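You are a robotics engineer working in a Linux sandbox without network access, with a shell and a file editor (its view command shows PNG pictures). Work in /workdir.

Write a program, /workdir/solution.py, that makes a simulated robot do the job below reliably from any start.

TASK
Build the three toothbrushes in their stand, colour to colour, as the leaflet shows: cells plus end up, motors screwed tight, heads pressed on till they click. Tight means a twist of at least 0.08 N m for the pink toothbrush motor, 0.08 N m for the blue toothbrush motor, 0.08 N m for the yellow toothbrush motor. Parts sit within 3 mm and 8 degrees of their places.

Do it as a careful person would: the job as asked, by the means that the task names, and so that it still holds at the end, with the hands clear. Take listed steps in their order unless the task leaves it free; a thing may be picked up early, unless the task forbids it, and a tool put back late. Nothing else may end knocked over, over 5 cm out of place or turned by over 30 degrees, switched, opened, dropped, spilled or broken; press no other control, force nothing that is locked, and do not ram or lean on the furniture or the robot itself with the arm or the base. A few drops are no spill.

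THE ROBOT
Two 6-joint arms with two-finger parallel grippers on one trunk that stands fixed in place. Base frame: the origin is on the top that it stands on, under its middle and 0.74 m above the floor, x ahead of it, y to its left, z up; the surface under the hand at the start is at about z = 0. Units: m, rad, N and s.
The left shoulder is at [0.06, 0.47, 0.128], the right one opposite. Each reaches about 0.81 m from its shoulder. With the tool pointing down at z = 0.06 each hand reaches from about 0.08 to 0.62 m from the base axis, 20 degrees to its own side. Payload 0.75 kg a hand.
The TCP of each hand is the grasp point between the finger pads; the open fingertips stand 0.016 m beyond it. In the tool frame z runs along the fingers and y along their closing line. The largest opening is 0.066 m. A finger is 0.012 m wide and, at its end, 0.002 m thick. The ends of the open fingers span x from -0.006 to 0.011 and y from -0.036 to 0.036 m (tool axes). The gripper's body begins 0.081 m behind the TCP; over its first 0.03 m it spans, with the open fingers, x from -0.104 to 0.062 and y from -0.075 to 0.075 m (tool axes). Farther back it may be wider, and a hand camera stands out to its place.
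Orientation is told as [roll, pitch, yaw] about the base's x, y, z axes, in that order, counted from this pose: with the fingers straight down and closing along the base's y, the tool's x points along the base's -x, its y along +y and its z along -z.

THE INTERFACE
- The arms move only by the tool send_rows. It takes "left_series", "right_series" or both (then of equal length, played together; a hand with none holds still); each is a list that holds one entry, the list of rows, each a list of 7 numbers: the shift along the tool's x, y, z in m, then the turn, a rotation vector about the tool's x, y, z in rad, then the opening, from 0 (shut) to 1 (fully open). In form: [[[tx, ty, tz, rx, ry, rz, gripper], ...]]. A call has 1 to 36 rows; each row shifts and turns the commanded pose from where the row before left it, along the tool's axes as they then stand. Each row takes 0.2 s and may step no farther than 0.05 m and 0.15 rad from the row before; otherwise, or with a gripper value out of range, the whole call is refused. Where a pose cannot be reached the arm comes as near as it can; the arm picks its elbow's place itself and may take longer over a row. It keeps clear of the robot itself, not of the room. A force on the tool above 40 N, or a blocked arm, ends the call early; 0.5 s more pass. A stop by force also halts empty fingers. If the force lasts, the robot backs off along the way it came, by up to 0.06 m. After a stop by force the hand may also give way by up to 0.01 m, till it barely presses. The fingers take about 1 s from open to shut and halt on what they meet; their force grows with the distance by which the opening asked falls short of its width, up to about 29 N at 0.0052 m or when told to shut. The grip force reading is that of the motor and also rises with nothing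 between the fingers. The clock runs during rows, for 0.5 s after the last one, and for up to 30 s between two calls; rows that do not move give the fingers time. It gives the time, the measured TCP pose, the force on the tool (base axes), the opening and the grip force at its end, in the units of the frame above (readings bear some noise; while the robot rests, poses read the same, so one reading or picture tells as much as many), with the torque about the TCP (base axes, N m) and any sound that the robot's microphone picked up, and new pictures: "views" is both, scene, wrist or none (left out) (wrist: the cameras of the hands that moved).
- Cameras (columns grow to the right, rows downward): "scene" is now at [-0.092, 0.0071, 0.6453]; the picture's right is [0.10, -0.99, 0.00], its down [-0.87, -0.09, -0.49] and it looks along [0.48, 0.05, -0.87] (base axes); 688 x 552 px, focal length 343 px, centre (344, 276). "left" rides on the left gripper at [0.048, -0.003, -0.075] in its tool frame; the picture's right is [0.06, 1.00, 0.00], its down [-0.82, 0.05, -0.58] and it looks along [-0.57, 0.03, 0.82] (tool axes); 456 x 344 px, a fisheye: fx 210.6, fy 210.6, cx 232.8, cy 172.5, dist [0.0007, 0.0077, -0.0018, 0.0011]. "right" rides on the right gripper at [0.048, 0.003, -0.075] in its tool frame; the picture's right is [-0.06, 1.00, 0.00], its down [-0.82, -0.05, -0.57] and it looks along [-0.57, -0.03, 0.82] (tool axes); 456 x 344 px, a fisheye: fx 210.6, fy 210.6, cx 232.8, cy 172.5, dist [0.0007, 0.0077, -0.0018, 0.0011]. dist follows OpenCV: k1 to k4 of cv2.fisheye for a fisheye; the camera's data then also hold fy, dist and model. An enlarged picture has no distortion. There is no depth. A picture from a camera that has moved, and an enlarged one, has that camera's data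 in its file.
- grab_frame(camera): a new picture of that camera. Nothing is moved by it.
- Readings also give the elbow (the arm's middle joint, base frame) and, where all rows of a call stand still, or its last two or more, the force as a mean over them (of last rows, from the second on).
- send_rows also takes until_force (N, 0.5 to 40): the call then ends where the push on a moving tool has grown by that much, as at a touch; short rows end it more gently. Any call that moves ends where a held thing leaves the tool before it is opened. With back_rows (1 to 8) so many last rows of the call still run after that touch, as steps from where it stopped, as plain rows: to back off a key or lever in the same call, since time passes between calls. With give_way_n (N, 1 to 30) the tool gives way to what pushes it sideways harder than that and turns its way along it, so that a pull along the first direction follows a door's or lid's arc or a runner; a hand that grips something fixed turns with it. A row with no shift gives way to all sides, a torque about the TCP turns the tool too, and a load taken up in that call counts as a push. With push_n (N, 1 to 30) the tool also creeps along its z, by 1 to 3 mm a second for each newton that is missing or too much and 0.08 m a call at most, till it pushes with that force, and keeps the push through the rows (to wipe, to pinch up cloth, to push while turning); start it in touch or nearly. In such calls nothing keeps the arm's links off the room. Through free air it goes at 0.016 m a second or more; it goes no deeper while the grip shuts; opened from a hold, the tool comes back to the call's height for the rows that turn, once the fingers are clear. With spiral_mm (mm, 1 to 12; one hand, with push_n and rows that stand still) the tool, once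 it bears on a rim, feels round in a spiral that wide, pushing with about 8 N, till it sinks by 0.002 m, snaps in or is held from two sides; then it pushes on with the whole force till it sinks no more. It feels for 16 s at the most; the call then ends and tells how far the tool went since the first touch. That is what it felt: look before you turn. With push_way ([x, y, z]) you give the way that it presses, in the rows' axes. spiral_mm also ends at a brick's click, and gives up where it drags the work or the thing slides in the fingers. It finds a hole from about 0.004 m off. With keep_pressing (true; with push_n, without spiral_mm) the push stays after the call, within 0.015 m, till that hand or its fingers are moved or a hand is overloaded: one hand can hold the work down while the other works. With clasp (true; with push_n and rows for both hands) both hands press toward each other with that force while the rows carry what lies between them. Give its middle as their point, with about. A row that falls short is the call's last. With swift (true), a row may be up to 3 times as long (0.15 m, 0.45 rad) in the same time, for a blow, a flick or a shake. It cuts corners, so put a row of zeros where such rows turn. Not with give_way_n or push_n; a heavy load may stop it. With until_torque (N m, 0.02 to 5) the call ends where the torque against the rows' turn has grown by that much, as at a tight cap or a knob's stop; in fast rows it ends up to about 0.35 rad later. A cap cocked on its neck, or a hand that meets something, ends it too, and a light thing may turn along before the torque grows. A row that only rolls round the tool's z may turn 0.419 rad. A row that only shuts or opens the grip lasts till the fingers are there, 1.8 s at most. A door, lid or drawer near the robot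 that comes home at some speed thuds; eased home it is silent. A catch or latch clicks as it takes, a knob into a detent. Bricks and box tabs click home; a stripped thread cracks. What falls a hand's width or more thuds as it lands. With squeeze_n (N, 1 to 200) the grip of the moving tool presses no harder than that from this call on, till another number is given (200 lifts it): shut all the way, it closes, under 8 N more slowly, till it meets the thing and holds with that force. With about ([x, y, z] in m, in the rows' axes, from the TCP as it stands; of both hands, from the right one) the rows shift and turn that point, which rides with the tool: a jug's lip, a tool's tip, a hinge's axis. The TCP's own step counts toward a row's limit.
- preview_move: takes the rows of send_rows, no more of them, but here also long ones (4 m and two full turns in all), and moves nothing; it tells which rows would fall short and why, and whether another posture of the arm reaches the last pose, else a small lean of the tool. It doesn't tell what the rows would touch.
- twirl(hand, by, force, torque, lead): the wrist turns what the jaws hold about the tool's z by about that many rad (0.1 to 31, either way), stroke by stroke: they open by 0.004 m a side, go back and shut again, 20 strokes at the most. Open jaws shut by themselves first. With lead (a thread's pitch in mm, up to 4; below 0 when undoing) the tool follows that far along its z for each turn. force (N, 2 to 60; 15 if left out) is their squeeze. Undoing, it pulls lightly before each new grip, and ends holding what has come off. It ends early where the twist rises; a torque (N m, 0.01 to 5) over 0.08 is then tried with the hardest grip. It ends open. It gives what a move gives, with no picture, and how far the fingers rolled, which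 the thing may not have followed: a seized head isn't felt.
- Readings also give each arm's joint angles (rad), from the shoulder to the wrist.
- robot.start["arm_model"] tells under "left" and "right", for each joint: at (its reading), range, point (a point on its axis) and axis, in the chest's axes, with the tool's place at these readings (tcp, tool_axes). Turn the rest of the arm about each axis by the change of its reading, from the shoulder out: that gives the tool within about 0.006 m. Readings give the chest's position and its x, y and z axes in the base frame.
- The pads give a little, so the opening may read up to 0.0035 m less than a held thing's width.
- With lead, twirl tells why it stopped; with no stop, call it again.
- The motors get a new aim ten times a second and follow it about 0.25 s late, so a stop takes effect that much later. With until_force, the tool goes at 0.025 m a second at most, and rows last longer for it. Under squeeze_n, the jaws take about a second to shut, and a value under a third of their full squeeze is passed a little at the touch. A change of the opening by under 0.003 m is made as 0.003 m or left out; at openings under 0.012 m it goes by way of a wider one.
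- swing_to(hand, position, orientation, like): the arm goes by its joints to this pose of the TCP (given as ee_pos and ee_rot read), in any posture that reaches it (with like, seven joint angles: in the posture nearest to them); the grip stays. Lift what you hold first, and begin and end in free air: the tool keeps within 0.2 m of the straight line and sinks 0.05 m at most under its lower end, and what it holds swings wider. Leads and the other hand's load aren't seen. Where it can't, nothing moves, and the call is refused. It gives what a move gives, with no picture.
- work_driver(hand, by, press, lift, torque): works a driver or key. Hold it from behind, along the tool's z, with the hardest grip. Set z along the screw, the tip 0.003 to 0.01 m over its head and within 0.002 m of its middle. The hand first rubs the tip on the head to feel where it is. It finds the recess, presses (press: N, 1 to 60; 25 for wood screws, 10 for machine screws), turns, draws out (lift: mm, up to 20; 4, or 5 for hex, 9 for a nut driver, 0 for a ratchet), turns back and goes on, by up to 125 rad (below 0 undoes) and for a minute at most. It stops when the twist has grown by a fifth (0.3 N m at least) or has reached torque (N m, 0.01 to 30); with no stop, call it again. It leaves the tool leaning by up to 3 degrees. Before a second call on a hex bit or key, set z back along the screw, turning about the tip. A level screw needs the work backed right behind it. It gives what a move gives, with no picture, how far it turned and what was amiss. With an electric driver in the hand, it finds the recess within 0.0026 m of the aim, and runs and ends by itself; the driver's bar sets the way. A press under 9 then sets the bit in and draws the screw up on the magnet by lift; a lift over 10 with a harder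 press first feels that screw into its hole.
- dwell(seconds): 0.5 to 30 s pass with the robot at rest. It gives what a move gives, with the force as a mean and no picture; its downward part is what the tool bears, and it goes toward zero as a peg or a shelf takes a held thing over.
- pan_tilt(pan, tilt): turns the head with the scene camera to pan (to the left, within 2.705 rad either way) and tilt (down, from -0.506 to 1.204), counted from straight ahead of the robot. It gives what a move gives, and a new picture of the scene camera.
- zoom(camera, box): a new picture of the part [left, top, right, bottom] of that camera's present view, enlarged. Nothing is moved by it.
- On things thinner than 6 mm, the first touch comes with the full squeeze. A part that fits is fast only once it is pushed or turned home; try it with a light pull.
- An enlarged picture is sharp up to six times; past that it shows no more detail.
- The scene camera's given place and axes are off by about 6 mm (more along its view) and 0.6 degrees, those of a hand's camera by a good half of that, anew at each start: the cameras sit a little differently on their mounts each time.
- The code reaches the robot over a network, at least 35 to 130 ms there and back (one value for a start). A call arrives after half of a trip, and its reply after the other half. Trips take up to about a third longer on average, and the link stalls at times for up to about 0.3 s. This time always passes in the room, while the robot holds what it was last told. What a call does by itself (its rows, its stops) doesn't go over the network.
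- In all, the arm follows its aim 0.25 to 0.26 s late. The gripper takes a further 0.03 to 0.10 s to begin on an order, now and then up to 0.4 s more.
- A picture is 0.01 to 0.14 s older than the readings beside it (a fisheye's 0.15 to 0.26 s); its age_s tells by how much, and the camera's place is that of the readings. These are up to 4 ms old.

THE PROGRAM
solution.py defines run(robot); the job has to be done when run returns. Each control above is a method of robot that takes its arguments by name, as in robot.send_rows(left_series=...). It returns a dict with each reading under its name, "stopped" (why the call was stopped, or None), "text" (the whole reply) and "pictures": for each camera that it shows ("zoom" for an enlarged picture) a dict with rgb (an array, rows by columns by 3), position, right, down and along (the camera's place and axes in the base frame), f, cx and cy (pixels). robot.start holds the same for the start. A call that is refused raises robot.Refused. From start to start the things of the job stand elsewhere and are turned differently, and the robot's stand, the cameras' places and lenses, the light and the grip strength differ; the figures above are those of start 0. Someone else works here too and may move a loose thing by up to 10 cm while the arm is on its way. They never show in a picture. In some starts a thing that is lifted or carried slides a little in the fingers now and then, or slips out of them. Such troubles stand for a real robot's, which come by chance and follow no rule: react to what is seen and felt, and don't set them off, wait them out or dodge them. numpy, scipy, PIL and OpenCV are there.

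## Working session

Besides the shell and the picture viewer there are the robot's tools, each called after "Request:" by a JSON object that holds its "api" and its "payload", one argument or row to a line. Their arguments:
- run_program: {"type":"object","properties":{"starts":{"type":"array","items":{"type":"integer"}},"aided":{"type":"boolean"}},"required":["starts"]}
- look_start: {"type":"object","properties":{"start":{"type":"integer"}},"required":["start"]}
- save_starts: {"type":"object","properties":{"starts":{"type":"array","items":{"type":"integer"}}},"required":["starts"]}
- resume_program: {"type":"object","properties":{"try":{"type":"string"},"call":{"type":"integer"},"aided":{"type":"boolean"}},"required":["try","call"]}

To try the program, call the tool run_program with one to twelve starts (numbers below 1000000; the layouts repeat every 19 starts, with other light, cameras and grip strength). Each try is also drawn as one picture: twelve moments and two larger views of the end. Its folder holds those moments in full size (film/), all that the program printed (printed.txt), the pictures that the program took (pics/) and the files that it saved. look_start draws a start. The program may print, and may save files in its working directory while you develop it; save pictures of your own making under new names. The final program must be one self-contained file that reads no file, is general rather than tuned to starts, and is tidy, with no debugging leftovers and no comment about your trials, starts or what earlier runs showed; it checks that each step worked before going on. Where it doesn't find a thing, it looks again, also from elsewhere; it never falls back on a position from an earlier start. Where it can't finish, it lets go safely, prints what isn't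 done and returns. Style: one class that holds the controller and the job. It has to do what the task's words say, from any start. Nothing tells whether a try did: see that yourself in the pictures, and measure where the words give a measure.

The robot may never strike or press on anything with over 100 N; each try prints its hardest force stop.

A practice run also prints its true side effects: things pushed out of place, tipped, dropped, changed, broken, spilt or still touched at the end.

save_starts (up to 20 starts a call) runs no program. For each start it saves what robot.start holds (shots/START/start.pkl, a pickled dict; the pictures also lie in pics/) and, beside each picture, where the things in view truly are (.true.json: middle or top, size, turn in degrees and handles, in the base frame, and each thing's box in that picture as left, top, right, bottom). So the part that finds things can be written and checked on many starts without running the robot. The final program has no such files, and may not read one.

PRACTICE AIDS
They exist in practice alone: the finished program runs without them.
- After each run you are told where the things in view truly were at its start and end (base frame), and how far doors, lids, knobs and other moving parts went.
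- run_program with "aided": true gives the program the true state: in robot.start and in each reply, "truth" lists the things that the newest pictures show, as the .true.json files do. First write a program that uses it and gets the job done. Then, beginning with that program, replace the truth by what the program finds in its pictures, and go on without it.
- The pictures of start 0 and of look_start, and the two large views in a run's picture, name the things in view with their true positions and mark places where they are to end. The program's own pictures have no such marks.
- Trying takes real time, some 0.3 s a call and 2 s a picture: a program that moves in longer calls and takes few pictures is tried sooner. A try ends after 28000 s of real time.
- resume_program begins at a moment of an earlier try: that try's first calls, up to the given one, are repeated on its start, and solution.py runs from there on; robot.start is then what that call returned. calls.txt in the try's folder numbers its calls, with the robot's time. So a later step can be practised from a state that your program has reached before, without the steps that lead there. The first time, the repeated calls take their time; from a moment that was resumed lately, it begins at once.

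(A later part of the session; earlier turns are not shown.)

Request:
{"api": "run_program", "payload": {
  "starts": [45,52,53,56,58,62,63,64,65,68,71,73],
  "aided": false
}}

```text
start 45: the program ran to its end; ended at 1320 s after 716 calls; force stops 0; side effects: none; picture: runs/032_start45/film.png
truly, at the start (base frame, m): pink toothbrush handle middle [0.241, 0.211, 0.049], turned -90.0 degrees; toothbrush dry cell middle [0.089, 0.138, 0.039], turned 124.0 degrees; pink name ring middle [0.099, -0.137, 0.018], turned -179.0 degrees; blue toothbrush handle middle [0.298, 0.344, 0.035], turned -50.0 degrees; toothbrush dry cell middle [0.174, 0.24, 0.039], turned 149.0 degrees; blue name ring middle [0.125, -0.24, 0.018], turned -166.0 degrees; yellow toothbrush handle middle [0.241, 0.155, 0.049], turned -90.0 degrees; toothbrush dry cell middle [0.073, 0.262, 0.025], turned 108.0 degrees; yellow name ring middle [0.293, -0.238, 0.004], turned -25.0 degrees; pink toothbrush motor middle [0.229, -0.253, 0.026], turned 165.0 degrees; pink bristled brush head middle [0.179, -0.171, 0.052], turned -90.0 degrees; blue toothbrush motor middle [0.254, -0.055, 0.027], turned 145.0 degrees; blue bristled brush head middle [0.179, -0.227, 0.052], turned -90.0 degrees; yellow toothbrush motor middle [0.239, -0.144, 0.027], turned -111.0 degrees; yellow bristled brush head middle [0.179, -0.115, 0.052], turned -90.0 degrees; toothbrush leaflet middle [0.395, 0.037, 0.133], turned -91.0 degrees
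truly, at the end (base frame, m): pink toothbrush handle middle [0.182, 0.082, 0.061], turned -91.0 degrees; pink name ring middle [0.182, 0.081, 0.151], turned -72.0 degrees; blue toothbrush handle middle [0.181, 0.02, 0.061], turned -90.0 degrees; blue name ring middle [0.18, 0.019, 0.151], turned -131.0 degrees; yellow toothbrush handle middle [0.181, -0.043, 0.061], turned -93.0 degrees; yellow name ring middle [0.181, -0.042, 0.151], turned 54.0 degrees; pink toothbrush motor middle [0.182, 0.081, 0.128], turned -152.0 degrees; pink bristled brush head middle [0.18, 0.082, 0.193], turned -91.0 degrees; blue toothbrush motor middle [0.181, 0.02, 0.128], turned 153.0 degrees; blue bristled brush head middle [0.179, 0.02, 0.193], turned -92.0 degrees; yellow toothbrush motor middle [0.181, -0.043, 0.128], turned 31.0 degrees; yellow bristled brush head middle [0.179, -0.043, 0.193], turned -89.0 degrees; small yellow t-shirt middle [0.299, -0.401, 0.032], its own corners (two of the hem, then the upper outer ends) [[0.22, -0.405, 0.001], [0.292, -0.397, 0.001], [0.348, -0.499, 0.001], [0.244, -0.324, 0.001]], the middle of its top edge [0.383, -0.423, 0.005], 20% lying open; toothbrush leaflet middle [0.395, 0.037, 0.133], turned -91.0 degrees; stone toothbrush stand middle [0.181, 0.019, 0.032], turned -90.0 degrees; toothbrush parts board middle [0.181, 0.02, 0.014], turned -90.0 degrees
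Trouble: the right arm was stopped: stopped in row 6 (right hand): the held thing left the tool; the commanded pose is now the measured one
All three toothbrushes are built.

start 52: the program ran to its end; ended at 1283 s after 668 calls; force stops 0; side effects: none; picture: runs/032_start52/film.png
truly, at the start (base frame, m): pink toothbrush handle middle [0.248, -0.012, 0.049], turned -31.0 degrees; toothbrush dry cell middle [0.098, 0.062, 0.039], turned 85.0 degrees; pink name ring middle [0.112, 0.097, 0.018], turned -175.0 degrees; blue toothbrush handle middle [0.264, 0.335, 0.012], turned 162.0 degrees; toothbrush dry cell middle [0.184, 0.14, 0.039], turned -67.0 degrees; blue name ring middle [0.169, -0.324, 0.004], turned -118.0 degrees; yellow toothbrush handle middle [0.262, 0.133, 0.049], turned 121.0 degrees; toothbrush dry cell middle [0.097, 0.173, 0.039], turned -50.0 degrees; yellow name ring middle [0.09, -0.269, 0.018], turned -38.0 degrees; pink toothbrush motor middle [0.331, -0.312, 0.012], turned 168.0 degrees; pink bristled brush head middle [0.179, -0.221, 0.052], turned -90.0 degrees; blue toothbrush motor middle [0.241, -0.165, 0.055], turned -90.0 degrees; blue bristled brush head middle [0.179, -0.277, 0.052], turned -90.0 degrees; yellow toothbrush motor middle [0.263, -0.213, 0.027], turned -102.0 degrees; yellow bristled brush head middle [0.179, -0.165, 0.052], turned -90.0 degrees; toothbrush leaflet middle [0.396, -0.013, 0.133], turned -91.0 degrees
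truly, at the end (base frame, m): pink toothbrush handle middle [0.181, 0.032, 0.061], turned -93.0 degrees; pink name ring middle [0.181, 0.032, 0.151], turned -63.0 degrees; blue toothbrush handle middle [0.181, -0.03, 0.061], turned 87.0 degrees; blue name ring middle [0.181, -0.029, 0.151], turned -129.0 degrees; yellow toothbrush handle middle [0.181, -0.092, 0.061], turned 89.0 degrees; yellow name ring middle [0.181, -0.092, 0.151], turned -35.0 degrees; pink toothbrush motor middle [0.181, 0.032, 0.128], turned -29.0 degrees; pink bristled brush head middle [0.179, 0.032, 0.193], turned -92.0 degrees; blue toothbrush motor middle [0.181, -0.03, 0.128], turned 159.0 degrees; blue bristled brush head middle [0.179, -0.03, 0.193], turned -91.0 degrees; yellow toothbrush motor middle [0.181, -0.092, 0.128], turned 28.0 degrees; yellow bristled brush head middle [0.179, -0.091, 0.193], turned -92.0 degrees; small yellow t-shirt middle [0.299, -0.451, 0.032], its own corners (two of the hem, then the upper outer ends) [[0.22, -0.455, 0.001], [0.292, -0.447, 0.001], [0.348, -0.549, 0.001], [0.244, -0.374, 0.001]], the middle of its top edge [0.383, -0.473, 0.005], 20% lying open; toothbrush leaflet middle [0.396, -0.013, 0.133], turned -91.0 degrees; stone toothbrush stand middle [0.181, -0.03, 0.032], turned -90.0 degrees; toothbrush parts board middle [0.181, -0.03, 0.014], turned -90.0 degrees
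Trouble: the left arm was stopped: stopped in row 7 (left hand): the held thing left the tool; the commanded pose is now the measured one
All three toothbrushes are built.

start 53: the program ran to its end; ended at 1440 s after 701 calls; force stops 0; side effects: none; picture: runs/032_start53/film.png
truly, at the start (base frame, m): pink toothbrush handle middle [0.341, 0.261, 0.049], turned -90.0 degrees; toothbrush dry cell middle [0.221, 0.082, 0.039], turned -96.0 degrees; pink name ring middle [0.226, 0.209, 0.018], turned 130.0 degrees; blue toothbrush handle middle [0.439, 0.364, 0.012], turned 87.0 degrees; toothbrush dry cell middle [0.187, 0.276, 0.039], turned 170.0 degrees; blue name ring middle [0.245, -0.126, 0.018], turned -168.0 degrees; yellow toothbrush handle middle [0.356, 0.04, 0.049], turned -79.0 degrees; toothbrush dry cell middle [0.172, 0.327, 0.025], turned -62.0 degrees; yellow name ring middle [0.187, -0.203, 0.018], turned 148.0 degrees; pink toothbrush motor middle [0.355, -0.192, 0.026], turned 157.0 degrees; pink bristled brush head middle [0.279, -0.121, 0.052], turned -90.0 degrees; blue toothbrush motor middle [0.341, -0.065, 0.055], turned -90.0 degrees; blue bristled brush head middle [0.279, -0.177, 0.052], turned -90.0 degrees; yellow toothbrush motor middle [0.341, -0.121, 0.055], turned -90.0 degrees; yellow bristled brush head middle [0.279, -0.065, 0.052], turned -90.0 degrees; toothbrush leaflet middle [0.491, 0.07, 0.133], turned -90.0 degrees
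truly, at the end (base frame, m): pink toothbrush handle middle [0.281, 0.132, 0.061], turned -93.0 degrees; pink name ring middle [0.281, 0.132, 0.151], turned 121.0 degrees; blue toothbrush handle middle [0.281, 0.07, 0.061], turned 87.0 degrees; blue name ring middle [0.281, 0.071, 0.151], turned -90.0 degrees; yellow toothbrush handle middle [0.281, 0.008, 0.061], turned -91.0 degrees; yellow name ring middle [0.281, 0.008, 0.151], turned 174.0 degrees; pink toothbrush motor middle [0.281, 0.132, 0.128], turned 18.0 degrees; pink bristled brush head middle [0.279, 0.132, 0.193], turned -91.0 degrees; blue toothbrush motor middle [0.281, 0.07, 0.128], turned -4.0 degrees; blue bristled brush head middle [0.279, 0.07, 0.193], turned -88.0 degrees; yellow toothbrush motor middle [0.281, 0.008, 0.128], turned 19.0 degrees; yellow bristled brush head middle [0.279, 0.008, 0.193], turned -91.0 degrees; small yellow t-shirt middle [0.399, -0.351, 0.032], its own corners (two of the hem, then the upper outer ends) [[0.32, -0.355, 0.001], [0.392, -0.347, 0.001], [0.448, -0.449, 0.001], [0.344, -0.274, 0.001]], the middle of its top edge [0.483, -0.373, 0.005], 20% lying open; stone toothbrush stand middle [0.281, 0.07, 0.032], turned -90.0 degrees; toothbrush parts board middle [0.281, 0.07, 0.014], turned -90.0 degrees; toothbrush leaflet middle [0.491, 0.07, 0.133], turned -90.0 degrees
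Trouble: the pink ring is not where it was
All three toothbrushes are built.

start 56: the program ran to its end; ended at 1357 s after 678 calls; force stops 0; side effects: none; picture: runs/032_start56/film.png
truly, at the start (base frame, m): pink toothbrush handle middle [0.246, 0.024, 0.049], turned -111.0 degrees; toothbrush dry cell middle [0.122, 0.079, 0.039], turned -60.0 degrees; pink name ring middle [0.047, -0.124, 0.004], turned 118.0 degrees; blue toothbrush handle middle [0.27, 0.231, 0.049], turned -40.0 degrees; toothbrush dry cell middle [0.088, 0.205, 0.039], turned 175.0 degrees; blue name ring middle [0.242, -0.257, 0.018], turned -108.0 degrees; yellow toothbrush handle middle [0.208, 0.147, 0.049], turned 162.0 degrees; toothbrush dry cell middle [0.078, 0.251, 0.025], turned 19.0 degrees; yellow name ring middle [0.073, -0.215, 0.004], turned -77.0 degrees; pink toothbrush motor middle [0.243, -0.328, 0.015], turned -126.0 degrees; pink bristled brush head middle [0.179, -0.221, 0.052], turned -90.0 degrees; blue toothbrush motor middle [0.255, -0.089, 0.027], turned -131.0 degrees; blue bristled brush head middle [0.179, -0.277, 0.052], turned -90.0 degrees; yellow toothbrush motor middle [0.241, -0.221, 0.055], turned -90.0 degrees; yellow bristled brush head middle [0.179, -0.165, 0.052], turned -90.0 degrees; toothbrush leaflet middle [0.391, -0.03, 0.133], turned -90.0 degrees
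truly, at the end (base frame, m): pink toothbrush handle middle [0.181, 0.033, 0.061], turned -92.0 degrees; pink name ring middle [0.181, 0.032, 0.151], turned 59.0 degrees; blue toothbrush handle middle [0.181, -0.03, 0.061], turned -91.0 degrees; blue name ring middle [0.181, -0.03, 0.151], turned -95.0 degrees; yellow toothbrush handle middle [0.181, -0.092, 0.061], turned 90.0 degrees; yellow name ring middle [0.182, -0.092, 0.151], turned -176.0 degrees; pink toothbrush motor middle [0.181, 0.033, 0.128], turned 118.0 degrees; pink bristled brush head middle [0.179, 0.033, 0.193], turned -92.0 degrees; blue toothbrush motor middle [0.181, -0.03, 0.128], turned 89.0 degrees; blue bristled brush head middle [0.179, -0.03, 0.193], turned -92.0 degrees; yellow toothbrush motor middle [0.181, -0.092, 0.128], turned 120.0 degrees; yellow bristled brush head middle [0.179, -0.092, 0.193], turned -92.0 degrees; small yellow t-shirt middle [0.299, -0.451, 0.032], its own corners (two of the hem, then the upper outer ends) [[0.22, -0.455, 0.001], [0.292, -0.447, 0.001], [0.348, -0.549, 0.001], [0.244, -0.374, 0.001]], the middle of its top edge [0.383, -0.473, 0.005], 20% lying open; toothbrush leaflet middle [0.391, -0.03, 0.133], turned -90.0 degrees; stone toothbrush stand middle [0.181, -0.03, 0.032], turned -90.0 degrees; toothbrush parts board middle [0.181, -0.03, 0.014], turned -90.0 degrees
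All three toothbrushes are built.

start 58: the program ran to its end; ended at 1384 s after 696 calls; force stops 0; side effects: none; picture: runs/032_start58/film.png
truly, at the start (base frame, m): pink toothbrush handle middle [0.241, 0.261, 0.049], turned -90.0 degrees; toothbrush dry cell middle [0.056, 0.106, 0.007], turned -89.0 degrees; pink name ring middle [0.092, -0.008, 0.018], turned 31.0 degrees; blue toothbrush handle middle [0.327, 0.315, 0.035], turned 68.0 degrees; toothbrush dry cell middle [0.173, 0.268, 0.039], turned 22.0 degrees; blue name ring middle [0.133, -0.154, 0.018], turned -77.0 degrees; yellow toothbrush handle middle [0.24, 0.148, 0.049], turned 15.0 degrees; toothbrush dry cell middle [0.163, 0.38, 0.007], turned 1.0 degrees; yellow name ring middle [0.286, -0.168, 0.004], turned -109.0 degrees; pink toothbrush motor middle [0.261, -0.222, 0.021], turned -137.0 degrees; pink bristled brush head middle [0.179, -0.121, 0.052], turned -90.0 degrees; blue toothbrush motor middle [0.251, -0.023, 0.027], turned -151.0 degrees; blue bristled brush head middle [0.179, -0.177, 0.052], turned -90.0 degrees; yellow toothbrush motor middle [0.265, 0.028, 0.027], turned -144.0 degrees; yellow bristled brush head middle [0.179, -0.065, 0.052], turned -90.0 degrees; toothbrush leaflet middle [0.391, 0.07, 0.133], turned -90.0 degrees
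truly, at the end (base frame, m): pink toothbrush handle middle [0.181, 0.132, 0.061], turned -92.0 degrees; pink name ring middle [0.182, 0.132, 0.151], turned -11.0 degrees; blue toothbrush handle middle [0.181, 0.07, 0.061], turned -93.0 degrees; blue name ring middle [0.181, 0.07, 0.151], turned -19.0 degrees; yellow toothbrush handle middle [0.181, 0.008, 0.061], turned 87.0 degrees; yellow name ring middle [0.181, 0.008, 0.151], turned 142.0 degrees; pink toothbrush motor middle [0.181, 0.132, 0.128], turned 118.0 degrees; pink bristled brush head middle [0.179, 0.132, 0.193], turned -91.0 degrees; blue toothbrush motor middle [0.181, 0.07, 0.128], turned -30.0 degrees; blue bristled brush head middle [0.179, 0.07, 0.193], turned -88.0 degrees; yellow toothbrush motor middle [0.181, 0.008, 0.128], turned -142.0 degrees; yellow bristled brush head middle [0.179, 0.008, 0.193], turned -90.0 degrees; small yellow t-shirt middle [0.299, -0.351, 0.032], its own corners (two of the hem, then the upper outer ends) [[0.22, -0.355, 0.001], [0.292, -0.347, 0.001], [0.348, -0.449, 0.001], [0.244, -0.274, 0.001]], the middle of its top edge [0.383, -0.373, 0.005], 20% lying open; toothbrush leaflet middle [0.391, 0.07, 0.133], turned -90.0 degrees; stone toothbrush stand middle [0.181, 0.07, 0.032], turned -90.0 degrees; toothbrush parts board middle [0.181, 0.07, 0.014], turned -90.0 degrees
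All three toothbrushes are built.

start 62: the program ran to its end; ended at 1317 s after 702 calls; force stops 0; side effects: none; picture: runs/032_start62/film.png
truly, at the start (base frame, m): pink toothbrush handle middle [0.243, 0.055, 0.049], turned -180.0 degrees; toothbrush dry cell middle [0.089, -0.114, 0.039], turned -177.0 degrees; pink name ring middle [0.058, -0.123, 0.004], turned -145.0 degrees; blue toothbrush handle middle [0.341, 0.228, 0.035], turned -18.0 degrees; toothbrush dry cell middle [0.186, 0.166, 0.039], turned 57.0 degrees; blue name ring middle [0.076, -0.27, 0.004], turned 25.0 degrees; yellow toothbrush handle middle [0.241, 0.105, 0.049], turned -90.0 degrees; toothbrush dry cell middle [0.114, 0.231, 0.039], turned -69.0 degrees; yellow name ring middle [0.117, -0.257, 0.018], turned 101.0 degrees; pink toothbrush motor middle [0.096, -0.215, 0.027], turned -159.0 degrees; pink bristled brush head middle [0.179, -0.221, 0.052], turned -90.0 degrees; blue toothbrush motor middle [0.213, -0.169, 0.026], turned 172.0 degrees; blue bristled brush head middle [0.179, -0.277, 0.052], turned -90.0 degrees; yellow toothbrush motor middle [0.241, -0.221, 0.055], turned -90.0 degrees; yellow bristled brush head middle [0.179, -0.165, 0.052], turned -90.0 degrees; toothbrush leaflet middle [0.391, -0.03, 0.133], turned -90.0 degrees
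truly, at the end (base frame, m): pink toothbrush handle middle [0.181, 0.032, 0.061], turned 87.0 degrees; pink name ring middle [0.181, 0.032, 0.151], turned -114.0 degrees; blue toothbrush handle middle [0.181, -0.03, 0.061], turned -93.0 degrees; blue name ring middle [0.181, -0.029, 0.151], turned -23.0 degrees; yellow toothbrush handle middle [0.181, -0.092, 0.061], turned -92.0 degrees; yellow name ring middle [0.181, -0.092, 0.151], turned 110.0 degrees; pink toothbrush motor middle [0.181, 0.032, 0.128], turned 129.0 degrees; pink bristled brush head middle [0.179, 0.032, 0.193], turned -91.0 degrees; blue toothbrush motor middle [0.181, -0.03, 0.128], turned 61.0 degrees; blue bristled brush head middle [0.179, -0.029, 0.193], turned -90.0 degrees; yellow toothbrush motor middle [0.181, -0.092, 0.128], turned 114.0 degrees; yellow bristled brush head middle [0.179, -0.092, 0.193], turned -89.0 degrees; small yellow t-shirt middle [0.299, -0.451, 0.032], its own corners (two of the hem, then the upper outer ends) [[0.22, -0.455, 0.001], [0.292, -0.447, 0.001], [0.348, -0.549, 0.001], [0.244, -0.374, 0.001]], the middle of its top edge [0.383, -0.473, 0.005], 20% lying open; toothbrush leaflet middle [0.391, -0.03, 0.133], turned -90.0 degrees; stone toothbrush stand middle [0.181, -0.03, 0.032], turned -90.0 degrees; toothbrush parts board middle [0.181, -0.03, 0.014], turned -90.0 degrees
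Trouble: the right arm was stopped: stopped in row 7 (right hand): the held thing left the tool; the commanded pose is now the measured one
All three toothbrushes are built.

start 63: the program ran to its end; ended at 1383 s after 748 calls; force stops 0; side effects: none; picture: runs/032_start63/film.png
truly, at the start (base frame, m): pink toothbrush handle middle [0.203, 0.177, 0.049], turned 17.0 degrees; toothbrush dry cell middle [0.127, 0.006, 0.039], turned 165.0 degrees; pink name ring middle [0.072, -0.014, 0.008], turned -98.0 degrees; blue toothbrush handle middle [0.298, 0.213, 0.035], turned 10.0 degrees; toothbrush dry cell middle [0.077, 0.169, 0.025], turned -3.0 degrees; blue name ring middle [0.073, -0.224, 0.004], turned 86.0 degrees; yellow toothbrush handle middle [0.208, 0.094, 0.049], turned 51.0 degrees; toothbrush dry cell middle [0.168, 0.248, 0.039], turned 39.0 degrees; yellow name ring middle [0.066, -0.276, 0.004], turned 146.0 degrees; pink toothbrush motor middle [0.241, -0.277, 0.055], turned -90.0 degrees; pink bristled brush head middle [0.179, -0.221, 0.052], turned -90.0 degrees; blue toothbrush motor middle [0.23, -0.066, 0.027], turned 167.0 degrees; blue bristled brush head middle [0.179, -0.277, 0.052], turned -90.0 degrees; yellow toothbrush motor middle [0.214, -0.218, 0.026], turned 147.0 degrees; yellow bristled brush head middle [0.179, -0.165, 0.052], turned -90.0 degrees; toothbrush leaflet middle [0.391, -0.057, 0.133], turned -90.0 degrees
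truly, at the end (base frame, m): pink toothbrush handle middle [0.181, 0.032, 0.061], turned 87.0 degrees; pink name ring middle [0.182, 0.033, 0.151], turned 160.0 degrees; blue toothbrush handle middle [0.181, -0.03, 0.061], turned -92.0 degrees; blue name ring middle [0.181, -0.031, 0.151], turned -19.0 degrees; yellow toothbrush handle middle [0.181, -0.091, 0.061], turned 90.0 degrees; yellow name ring middle [0.182, -0.091, 0.151], turned 44.0 degrees; pink toothbrush motor middle [0.181, 0.032, 0.128], turned -151.0 degrees; pink bristled brush head middle [0.179, 0.033, 0.193], turned -91.0 degrees; blue toothbrush motor middle [0.181, -0.03, 0.128], turned -177.0 degrees; blue bristled brush head middle [0.179, -0.03, 0.193], turned -91.0 degrees; yellow toothbrush motor middle [0.181, -0.091, 0.128], turned -153.0 degrees; yellow bristled brush head middle [0.179, -0.092, 0.193], turned -92.0 degrees; small yellow t-shirt middle [0.299, -0.451, 0.032], its own corners (two of the hem, then the upper outer ends) [[0.22, -0.455, 0.001], [0.292, -0.447, 0.001], [0.348, -0.549, 0.001], [0.244, -0.374, 0.001]], the middle of its top edge [0.383, -0.473, 0.005], 20% lying open; toothbrush leaflet middle [0.391, -0.057, 0.133], turned -90.0 degrees; stone toothbrush stand middle [0.181, -0.03, 0.032], turned -90.0 degrees; toothbrush parts board middle [0.181, -0.03, 0.014], turned -90.0 degrees
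Trouble: the left arm was stopped: stopped in row 25 (left hand): the held thing left the tool; the commanded pose is now the measured one
Trouble: the right arm was stopped: stopped in row 6 (right hand): the held thing left the tool; the commanded pose is now the measured one
All three toothbrushes are built.

start 64: the program ran to its end; ended at 1264 s after 658 calls; force stops 0; side effects: none; picture: runs/032_start64/film.png
truly, at the start (base frame, m): pink toothbrush handle middle [0.241, 0.211, 0.049], turned -90.0 degrees; toothbrush dry cell middle [0.089, 0.138, 0.039], turned 124.0 degrees; pink name ring middle [0.099, -0.137, 0.018], turned -179.0 degrees; blue toothbrush handle middle [0.298, 0.344, 0.035], turned -50.0 degrees; toothbrush dry cell middle [0.174, 0.24, 0.039], turned 149.0 degrees; blue name ring middle [0.125, -0.24, 0.018], turned -166.0 degrees; yellow toothbrush handle middle [0.241, 0.155, 0.049], turned -90.0 degrees; toothbrush dry cell middle [0.073, 0.262, 0.025], turned 108.0 degrees; yellow name ring middle [0.293, -0.238, 0.004], turned -25.0 degrees; pink toothbrush motor middle [0.229, -0.253, 0.026], turned 165.0 degrees; pink bristled brush head middle [0.179, -0.171, 0.052], turned -90.0 degrees; blue toothbrush motor middle [0.254, -0.055, 0.027], turned 145.0 degrees; blue bristled brush head middle [0.179, -0.227, 0.052], turned -90.0 degrees; yellow toothbrush motor middle [0.239, -0.144, 0.027], turned -111.0 degrees; yellow bristled brush head middle [0.179, -0.115, 0.052], turned -90.0 degrees; toothbrush leaflet middle [0.395, 0.037, 0.133], turned -91.0 degrees
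truly, at the end (base frame, m): pink toothbrush handle middle [0.181, 0.082, 0.061], turned -92.0 degrees; pink name ring middle [0.181, 0.082, 0.151], turned -163.0 degrees; blue toothbrush handle middle [0.181, 0.02, 0.061], turned -92.0 degrees; blue name ring middle [0.181, 0.02, 0.151], turned -128.0 degrees; yellow toothbrush handle middle [0.181, -0.042, 0.061], turned -93.0 degrees; yellow name ring middle [0.181, -0.042, 0.151], turned 52.0 degrees; pink toothbrush motor middle [0.181, 0.082, 0.128], turned -130.0 degrees; pink bristled brush head middle [0.179, 0.082, 0.193], turned -91.0 degrees; blue toothbrush motor middle [0.181, 0.02, 0.128], turned 174.0 degrees; blue bristled brush head middle [0.179, 0.02, 0.193], turned -90.0 degrees; yellow toothbrush motor middle [0.181, -0.042, 0.128], turned -17.0 degrees; yellow bristled brush head middle [0.179, -0.042, 0.193], turned -89.0 degrees; small yellow t-shirt middle [0.299, -0.401, 0.032], its own corners (two of the hem, then the upper outer ends) [[0.22, -0.405, 0.001], [0.292, -0.397, 0.001], [0.348, -0.499, 0.001], [0.244, -0.324, 0.001]], the middle of its top edge [0.383, -0.423, 0.005], 20% lying open; toothbrush leaflet middle [0.395, 0.037, 0.133], turned -91.0 degrees; stone toothbrush stand middle [0.181, 0.02, 0.032], turned -90.0 degrees; toothbrush parts board middle [0.181, 0.02, 0.014], turned -90.0 degrees
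All three toothbrushes are built.

start 65: the program ran to its end; ended at 1207 s after 672 calls; force stops 0; side effects: none; picture: runs/032_start65/film.png
truly, at the start (base frame, m): pink toothbrush handle middle [0.196, 0.182, 0.049], turned -106.0 degrees; toothbrush dry cell middle [0.06, -0.158, 0.007], turned -84.0 degrees; pink name ring middle [0.035, -0.202, 0.004], turned -115.0 degrees; blue toothbrush handle middle [0.312, 0.222, 0.035], turned 23.0 degrees; toothbrush dry cell middle [0.187, 0.136, 0.039], turned -28.0 degrees; blue name ring middle [0.172, -0.308, 0.018], turned 166.0 degrees; yellow toothbrush handle middle [0.245, -0.026, 0.049], turned 95.0 degrees; toothbrush dry cell middle [0.13, 0.262, 0.025], turned -128.0 degrees; yellow name ring middle [0.074, -0.267, 0.008], turned -90.0 degrees; pink toothbrush motor middle [0.251, -0.337, 0.012], turned -96.0 degrees; pink bristled brush head middle [0.179, -0.221, 0.052], turned -90.0 degrees; blue toothbrush motor middle [0.241, -0.165, 0.055], turned -90.0 degrees; blue bristled brush head middle [0.179, -0.277, 0.052], turned -90.0 degrees; yellow toothbrush motor middle [0.241, -0.221, 0.055], turned -90.0 degrees; yellow bristled brush head middle [0.179, -0.165, 0.052], turned -90.0 degrees; toothbrush leaflet middle [0.391, -0.03, 0.133], turned -90.0 degrees
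truly, at the end (base frame, m): pink toothbrush handle middle [0.181, 0.032, 0.061], turned -92.0 degrees; toothbrush dry cell middle [0.181, -0.092, 0.082], turned 178.0 degrees; pink name ring middle [0.182, 0.032, 0.151], turned -56.0 degrees; blue toothbrush handle middle [0.181, -0.03, 0.061], turned 89.0 degrees; toothbrush dry cell middle [0.181, -0.031, 0.082], turned -28.0 degrees; blue name ring middle [0.181, -0.03, 0.151], turned 173.0 degrees; yellow toothbrush handle middle [0.181, -0.092, 0.061], turned 88.0 degrees; yellow name ring middle [0.181, -0.092, 0.151], turned -126.0 degrees; pink toothbrush motor middle [0.181, 0.032, 0.128], turned 12.0 degrees; pink bristled brush head middle [0.179, 0.032, 0.193], turned -92.0 degrees; blue toothbrush motor middle [0.181, -0.03, 0.128], turned 121.0 degrees; blue bristled brush head middle [0.179, -0.03, 0.193], turned -91.0 degrees; yellow toothbrush motor middle [0.181, -0.092, 0.128], turned 123.0 degrees; yellow bristled brush head middle [0.179, -0.092, 0.193], turned -91.0 degrees; small yellow t-shirt middle [0.299, -0.451, 0.032], its own corners (two of the hem, then the upper outer ends) [[0.22, -0.455, 0.001], [0.292, -0.447, 0.001], [0.348, -0.549, 0.001], [0.244, -0.374, 0.001]], the middle of its top edge [0.383, -0.473, 0.005], 20% lying open; toothbrush leaflet middle [0.391, -0.03, 0.133], turned -90.0 degrees
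Trouble: the dry cell is not where it was
All three toothbrushes are built.

start 68: the program ran to its end; ended at 1429 s after 702 calls; force stops 0; side effects: none; picture: runs/032_start68/film.png
truly, at the start (base frame, m): pink toothbrush handle middle [0.247, 0.026, 0.049], turned -114.0 degrees; toothbrush dry cell middle [0.057, -0.042, 0.007], turned -83.0 degrees; pink name ring middle [0.021, -0.198, 0.004], turned 73.0 degrees; blue toothbrush handle middle [0.247, 0.305, 0.012], turned -1.0 degrees; toothbrush dry cell middle [0.151, 0.161, 0.039], turned -90.0 degrees; blue name ring middle [0.303, -0.298, 0.004], turned -71.0 degrees; yellow toothbrush handle middle [0.203, 0.17, 0.049], turned 15.0 degrees; toothbrush dry cell middle [0.18, 0.228, 0.039], turned 154.0 degrees; yellow name ring middle [0.156, -0.319, 0.004], turned -29.0 degrees; pink toothbrush motor middle [0.241, -0.277, 0.055], turned -90.0 degrees; pink bristled brush head middle [0.179, -0.221, 0.052], turned -90.0 degrees; blue toothbrush motor middle [0.264, -0.053, 0.027], turned -89.0 degrees; blue bristled brush head middle [0.179, -0.277, 0.052], turned -90.0 degrees; yellow toothbrush motor middle [0.241, -0.221, 0.055], turned -90.0 degrees; yellow bristled brush head middle [0.179, -0.165, 0.052], turned -90.0 degrees; toothbrush leaflet middle [0.395, -0.042, 0.133], turned -90.0 degrees
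truly, at the end (base frame, m): pink toothbrush handle middle [0.181, 0.032, 0.061], turned -94.0 degrees; toothbrush dry cell middle [0.181, -0.092, 0.082], turned 166.0 degrees; pink name ring middle [0.181, 0.031, 0.151], turned 13.0 degrees; blue toothbrush handle middle [0.181, -0.03, 0.061], turned 87.0 degrees; blue name ring middle [0.181, -0.03, 0.151], turned -83.0 degrees; yellow toothbrush handle middle [0.181, -0.092, 0.061], turned -92.0 degrees; toothbrush dry cell middle [0.181, -0.031, 0.082], turned 136.0 degrees; yellow name ring middle [0.181, -0.092, 0.151], turned 136.0 degrees; pink toothbrush motor middle [0.181, 0.032, 0.128], turned -175.0 degrees; pink bristled brush head middle [0.179, 0.032, 0.193], turned -91.0 degrees; blue toothbrush motor middle [0.181, -0.03, 0.128], turned 142.0 degrees; blue bristled brush head middle [0.179, -0.03, 0.193], turned -92.0 degrees; yellow toothbrush motor middle [0.181, -0.092, 0.128], turned 121.0 degrees; yellow bristled brush head middle [0.179, -0.092, 0.193], turned -90.0 degrees; small yellow t-shirt middle [0.299, -0.451, 0.032], its own corners (two of the hem, then the upper outer ends) [[0.22, -0.455, 0.001], [0.292, -0.447, 0.001], [0.348, -0.549, 0.001], [0.244, -0.374, 0.001]], the middle of its top edge [0.383, -0.473, 0.005], 20% lying open; toothbrush leaflet middle [0.395, -0.042, 0.133], turned -90.0 degrees
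All three toothbrushes are built.

start 71: the program ran to its end; ended at 1288 s after 673 calls; force stops 0; side effects: none; picture: runs/032_start71/film.png
truly, at the start (base frame, m): pink toothbrush handle middle [0.248, -0.012, 0.049], turned -31.0 degrees; toothbrush dry cell middle [0.098, 0.062, 0.039], turned 85.0 degrees; pink name ring middle [0.112, 0.097, 0.018], turned -175.0 degrees; blue toothbrush handle middle [0.264, 0.335, 0.012], turned 162.0 degrees; toothbrush dry cell middle [0.184, 0.14, 0.039], turned -67.0 degrees; blue name ring middle [0.169, -0.324, 0.004], turned -118.0 degrees; yellow toothbrush handle middle [0.262, 0.133, 0.049], turned 121.0 degrees; toothbrush dry cell middle [0.097, 0.173, 0.039], turned -50.0 degrees; yellow name ring middle [0.09, -0.269, 0.018], turned -38.0 degrees; pink toothbrush motor middle [0.331, -0.312, 0.012], turned 168.0 degrees; pink bristled brush head middle [0.179, -0.221, 0.052], turned -90.0 degrees; blue toothbrush motor middle [0.241, -0.165, 0.055], turned -90.0 degrees; blue bristled brush head middle [0.179, -0.277, 0.052], turned -90.0 degrees; yellow toothbrush motor middle [0.263, -0.213, 0.027], turned -102.0 degrees; yellow bristled brush head middle [0.179, -0.165, 0.052], turned -90.0 degrees; toothbrush leaflet middle [0.396, -0.013, 0.133], turned -91.0 degrees
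truly, at the end (base frame, m): pink toothbrush handle middle [0.181, 0.032, 0.061], turned -92.0 degrees; pink name ring middle [0.181, 0.032, 0.151], turned -65.0 degrees; blue toothbrush handle middle [0.181, -0.03, 0.061], turned -92.0 degrees; blue name ring middle [0.181, -0.03, 0.151], turned -132.0 degrees; yellow toothbrush handle middle [0.181, -0.093, 0.061], turned 89.0 degrees; yellow name ring middle [0.181, -0.092, 0.151], turned -38.0 degrees; pink toothbrush motor middle [0.181, 0.032, 0.128], turned -8.0 degrees; pink bristled brush head middle [0.179, 0.032, 0.193], turned -91.0 degrees; blue toothbrush motor middle [0.181, -0.03, 0.128], turned 148.0 degrees; blue bristled brush head middle [0.179, -0.03, 0.193], turned -90.0 degrees; yellow toothbrush motor middle [0.181, -0.092, 0.128], turned 30.0 degrees; yellow bristled brush head middle [0.179, -0.093, 0.193], turned -90.0 degrees; small yellow t-shirt middle [0.299, -0.451, 0.032], its own corners (two of the hem, then the upper outer ends) [[0.22, -0.455, 0.001], [0.292, -0.447, 0.001], [0.348, -0.549, 0.001], [0.244, -0.374, 0.001]], the middle of its top edge [0.383, -0.473, 0.005], 20% lying open; toothbrush leaflet middle [0.396, -0.013, 0.133], turned -91.0 degrees; stone toothbrush stand middle [0.181, -0.03, 0.032], turned -90.0 degrees; toothbrush parts board middle [0.181, -0.03, 0.014], turned -90.0 degrees
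All three toothbrushes are built.

start 73: the program ran to its end; ended at 1135 s after 594 calls; force stops 0; side effects: none; picture: runs/032_start73/film.png
truly, at the start (base frame, m): pink toothbrush handle middle [0.244, 0.025, 0.049], turned -25.0 degrees; toothbrush dry cell middle [0.1, -0.027, 0.039], turned -94.0 degrees; pink name ring middle [0.116, 0.093, 0.018], turned 83.0 degrees; blue toothbrush handle middle [0.253, 0.295, 0.035], turned 172.0 degrees; toothbrush dry cell middle [0.139, 0.188, 0.039], turned -91.0 degrees; blue name ring middle [0.121, -0.221, 0.018], turned -90.0 degrees; yellow toothbrush handle middle [0.212, 0.103, 0.049], turned 1.0 degrees; toothbrush dry cell middle [0.088, 0.208, 0.039], turned -8.0 degrees; yellow name ring middle [0.143, -0.285, 0.018], turned -145.0 degrees; pink toothbrush motor middle [0.359, -0.266, 0.013], turned -177.0 degrees; pink bristled brush head middle [0.179, -0.221, 0.052], turned -90.0 degrees; blue toothbrush motor middle [0.249, -0.113, 0.026], turned 4.0 degrees; blue bristled brush head middle [0.179, -0.277, 0.052], turned -90.0 degrees; yellow toothbrush motor middle [0.241, -0.221, 0.055], turned -90.0 degrees; yellow bristled brush head middle [0.179, -0.165, 0.052], turned -90.0 degrees; toothbrush leaflet middle [0.391, 0.005, 0.133], turned -91.0 degrees
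truly, at the end (base frame, m): pink toothbrush handle middle [0.181, 0.032, 0.061], turned -92.0 degrees; pink name ring middle [0.182, 0.032, 0.151], turned -147.0 degrees; blue toothbrush handle middle [0.181, -0.03, 0.061], turned 88.0 degrees; blue name ring middle [0.18, -0.03, 0.151], turned -33.0 degrees; yellow toothbrush handle middle [0.181, -0.092, 0.061], turned -93.0 degrees; yellow name ring middle [0.181, -0.093, 0.151], turned -82.0 degrees; pink toothbrush motor middle [0.181, 0.032, 0.128], turned 147.0 degrees; pink bristled brush head middle [0.179, 0.032, 0.193], turned -85.0 degrees; blue toothbrush motor middle [0.181, -0.03, 0.128], turned 9.0 degrees; blue bristled brush head middle [0.179, -0.03, 0.193], turned -92.0 degrees; yellow toothbrush motor middle [0.181, -0.092, 0.128], turned 114.0 degrees; yellow bristled brush head middle [0.179, -0.092, 0.193], turned -91.0 degrees; small yellow t-shirt middle [0.299, -0.451, 0.032], its own corners (two of the hem, then the upper outer ends) [[0.22, -0.455, 0.001], [0.292, -0.447, 0.001], [0.348, -0.549, 0.001], [0.244, -0.374, 0.001]], the middle of its top edge [0.383, -0.473, 0.005], 20% lying open; stone toothbrush stand middle [0.181, -0.03, 0.032], turned -90.0 degrees; toothbrush leaflet middle [0.391, 0.005, 0.133], turned -91.0 degrees; toothbrush parts board middle [0.181, -0.03, 0.014], turned -90.0 degrees
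All three toothbrushes are built.
```

```bash
cd /workdir && ls && cmp solution.py v/final_032.py && wc -l solution.py && ls runs | tail -30 && cat dev/w2.py
```

```text
dev
mont.py
pics
runs
shots
solution.py
src
start0
v
2070 solution.py
030_start37
030_start39
030_start43
030_start44
030_start46
030_start49
031_start38
031_start40
031_start41
031_start42
031_start45
031_start47
031_start48
031_start50
031_start51
031_start52
031_start54
031_start55
032_start45
032_start52
032_start53
032_start56
032_start58
032_start62
032_start63
032_start64
032_start65
032_start68
032_start71
032_start73
"""pictures round each renewed survey of an untraced run"""
import sys,glob,os
run=sys.argv[1]; P=sorted(glob.glob(f'/workdir/runs/{run}/pics/*.png'))
S=[i for i,p in enumerate(P) if p.endswith('_scene.png')][2:]
for i in S: print(' '.join(os.path.basename(p)[:-4] for p in P[i-6:i+4]))
```

```bash
cd /workdir && for k in 45 52 53 56 58 62 63 64 65 68 71 73; do echo "== $k"; cat runs/032_start$k/printed.txt | head -20; python3 dev/w2.py 032_start$k; done; cat dev/sheet.py; ls runs/032_start45
```

```text
== 45
Trouble: the right arm was stopped: stopped in row 6 (right hand): the held thing left the tool; the commanded pose is now the measured one
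All three toothbrushes are built.
343_left 344_zoom 352_left 353_zoom 356_right 357_zoom 376_scene 377_zoom 378_zoom 379_zoom
== 52
Trouble: the left arm was stopped: stopped in row 7 (left hand): the held thing left the tool; the commanded pose is now the measured one
All three toothbrushes are built.
106_left 107_zoom 111_left 112_zoom 115_left 116_zoom 135_scene 136_zoom 137_zoom 138_zoom
== 53
Trouble: the pink ring is not where it was
All three toothbrushes are built.
539_right 540_zoom 550_right 551_zoom 554_left 555_zoom 564_scene 565_zoom 566_zoom 567_zoom
== 56
All three toothbrushes are built.
== 58
All three toothbrushes are built.
== 62
Trouble: the right arm was stopped: stopped in row 7 (right hand): the held thing left the tool; the commanded pose is now the measured one
All three toothbrushes are built.
512_right 513_zoom 521_right 522_zoom 524_right 525_zoom 546_scene 547_zoom 548_zoom 549_zoom
== 63
Trouble: the left arm was stopped: stopped in row 25 (left hand): the held thing left the tool; the commanded pose is now the measured one
Trouble: the right arm was stopped: stopped in row 6 (right hand): the held thing left the tool; the commanded pose is now the measured one
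All three toothbrushes are built.
032_zoom 034_right 035_zoom 036_zoom 042_left 043_zoom 068_scene 069_zoom 070_zoom 071_zoom
475_right 476_zoom 485_right 486_zoom 488_right 489_zoom 509_scene 510_zoom 511_zoom 512_zoom
== 64
All three toothbrushes are built.
== 65
Trouble: the dry cell is not where it was
All three toothbrushes are built.
206_left 207_zoom 220_left 221_zoom 225_right 226_zoom 236_scene 237_zoom 238_zoom 239_zoom
== 68
All three toothbrushes are built.
== 71
All three toothbrushes are built.
== 73
All three toothbrushes are built.
import sys,glob,cv2,numpy as np
# sheet.py out cols size files/run:pic...
out,cols,size=sys.argv[1],int(sys.argv[2]),int(sys.argv[3]); I=[]
for a in sys.argv[4:]:
    if ':' in a:
        r,n=a.split(':'); F=[glob.glob(f'runs/{r}/f{int(k):03d}_*.jpg')[0] for k in n.split(',')]
    else: F=[a]
    for f in F:
        im=cv2.imread(f); s=size/max(im.shape[:2]); im=cv2.resize(im,None,fx=s,fy=s,interpolation=cv2.INTER_AREA)
        c=np.zeros((size,size,3),np.uint8); c[:im.shape[0],:im.shape[1]]=im[:size,:size]
        cv2.putText(c,f.split('runs/')[-1][4:],(4,14),0,0.45,(0,255,255),1); I.append(c)
while len(I)%cols: I.append(I[0]*0)
cv2.imwrite(out,np.vstack([np.hstack(I[i:i+cols]) for i in range(0,len(I),cols)]))
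calls.txt
film
film.png
pics
printed.txt
solution.py
```

```bash
cd /workdir && P=runs/032_start; python3 dev/sheet.py v/a.png 4 440 ${P}45/pics/353_zoom.png ${P}45/pics/356_right.png ${P}45/pics/357_zoom.png ${P}45/pics/376_scene.png ${P}52/pics/112_zoom.png ${P}52/pics/115_left.png ${P}52/pics/116_zoom.png ${P}52/pics/135_scene.png ${P}62/pics/522_zoom.png ${P}62/pics/524_right.png ${P}62/pics/525_zoom.png ${P}62/pics/546_scene.png; sed -n 355,378p ${P}45/calls.txt | cut -c1-200
```

```text
355 637.8 s zoom
356 641.0 s send_rows
357 641.1 s grab_frame
358 643.7 s send_rows
359 643.8 s grab_frame
360 643.8 s zoom
361 643.9 s zoom
362 646.2 s send_rows
363 646.2 s grab_frame
364 646.3 s zoom
365 646.3 s zoom
366 649.6 s send_rows
367 669.7 s send_rows
368 669.7 s grab_frame
369 669.8 s zoom
370 670.7 s send_rows
371 671.7 s send_rows
372 672.4 s send_rows
373 674.0 s send_rows
374 674.8 s send_rows
375 675.5 s send_rows
376 676.3 s send_rows
377 677.4 s send_rows
378 679.0 s send_rows
```

View /workdir/v/a.png

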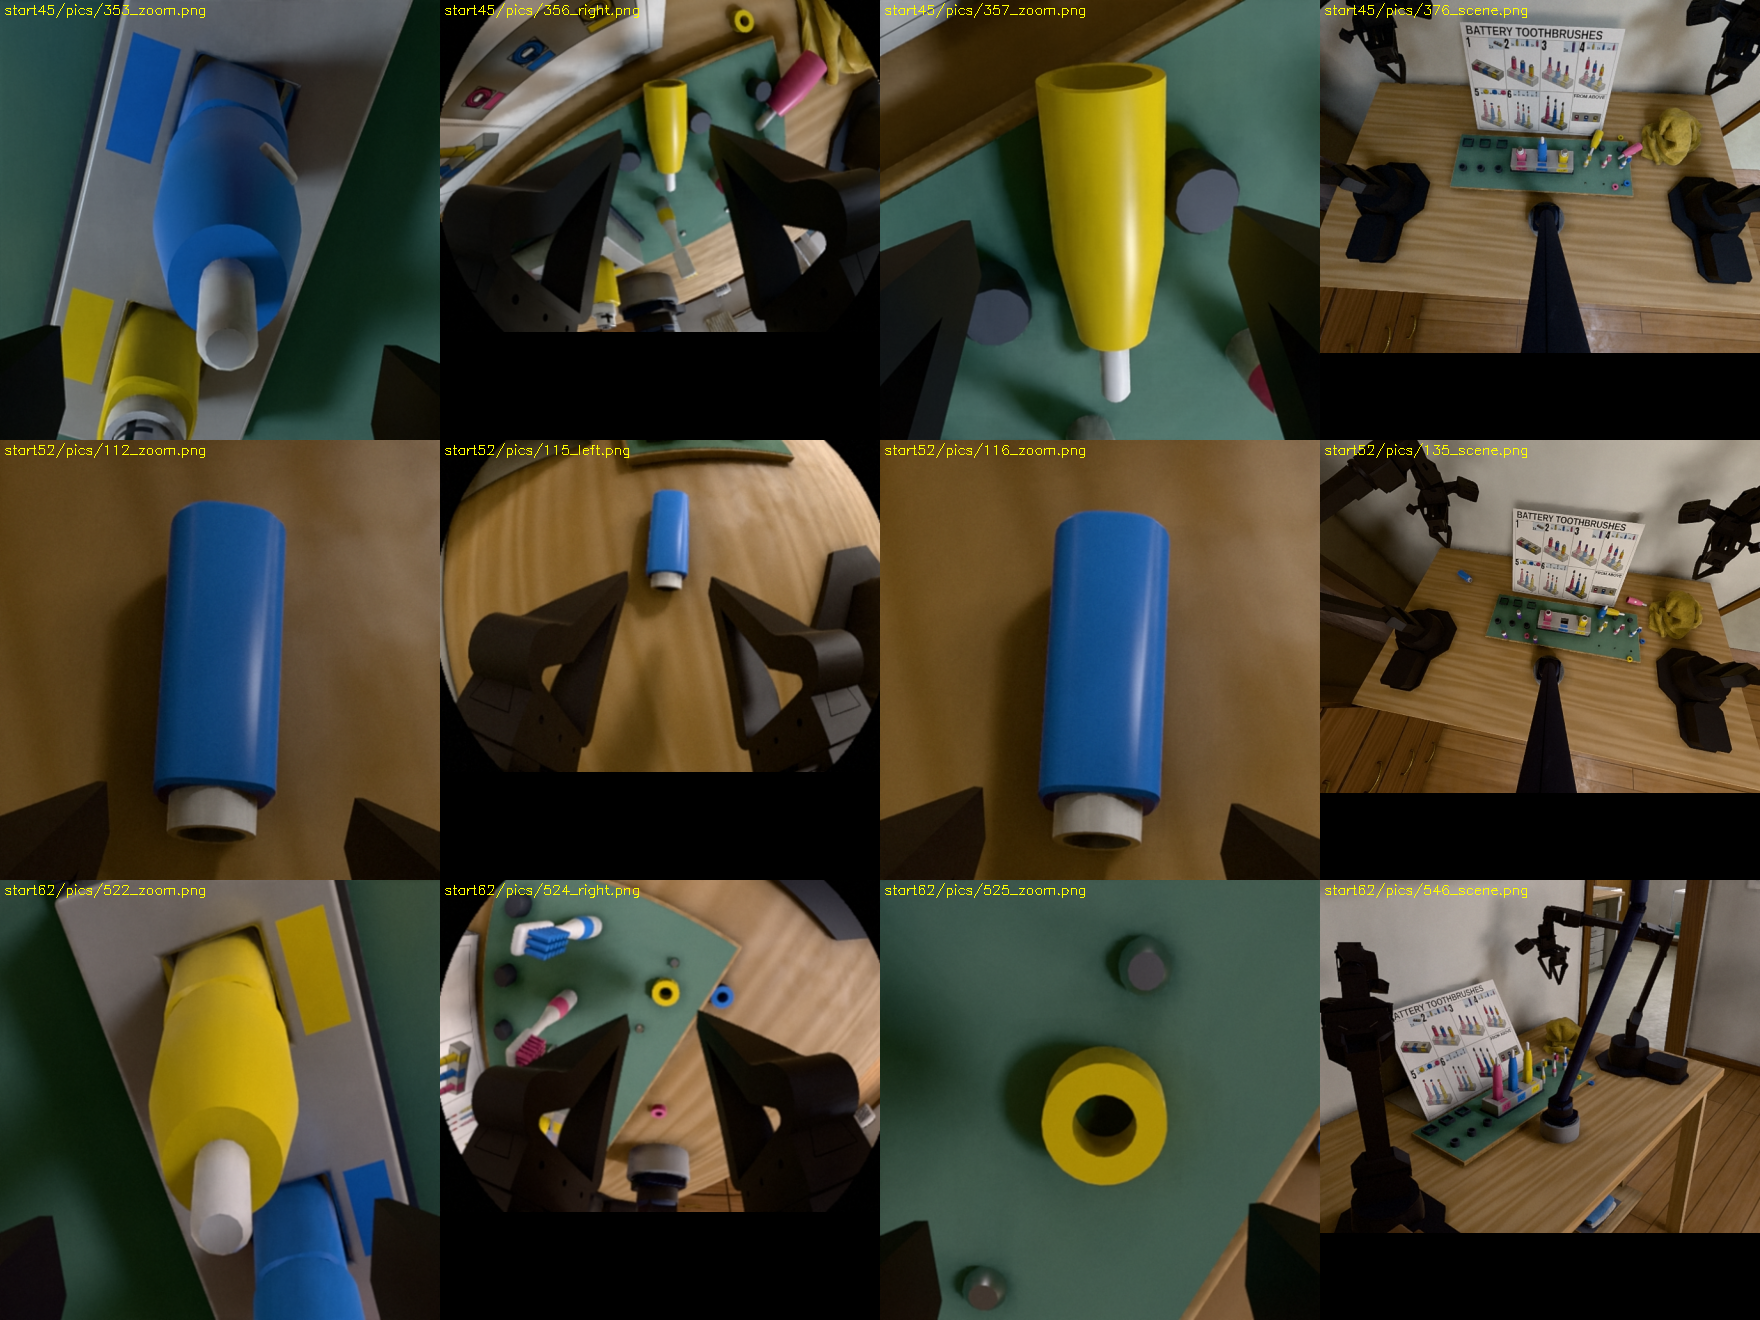

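```bash
cd /workdir && P=runs/032_start; python3 dev/sheet.py v/a.png 4 440 ${P}63/pics/042_left.png ${P}63/pics/043_zoom.png ${P}63/pics/068_scene.png ${P}63/pics/069_zoom.png ${P}63/pics/486_zoom.png ${P}63/pics/488_right.png ${P}63/pics/489_zoom.png ${P}63/pics/509_scene.png ${P}53/pics/551_zoom.png ${P}53/pics/554_left.png ${P}53/pics/555_zoom.png ${P}53/pics/564_scene.png ${P}65/pics/221_zoom.png ${P}65/pics/225_right.png ${P}65/pics/226_zoom.png ${P}65/pics/236_scene.png
```

```text
(no output)
```

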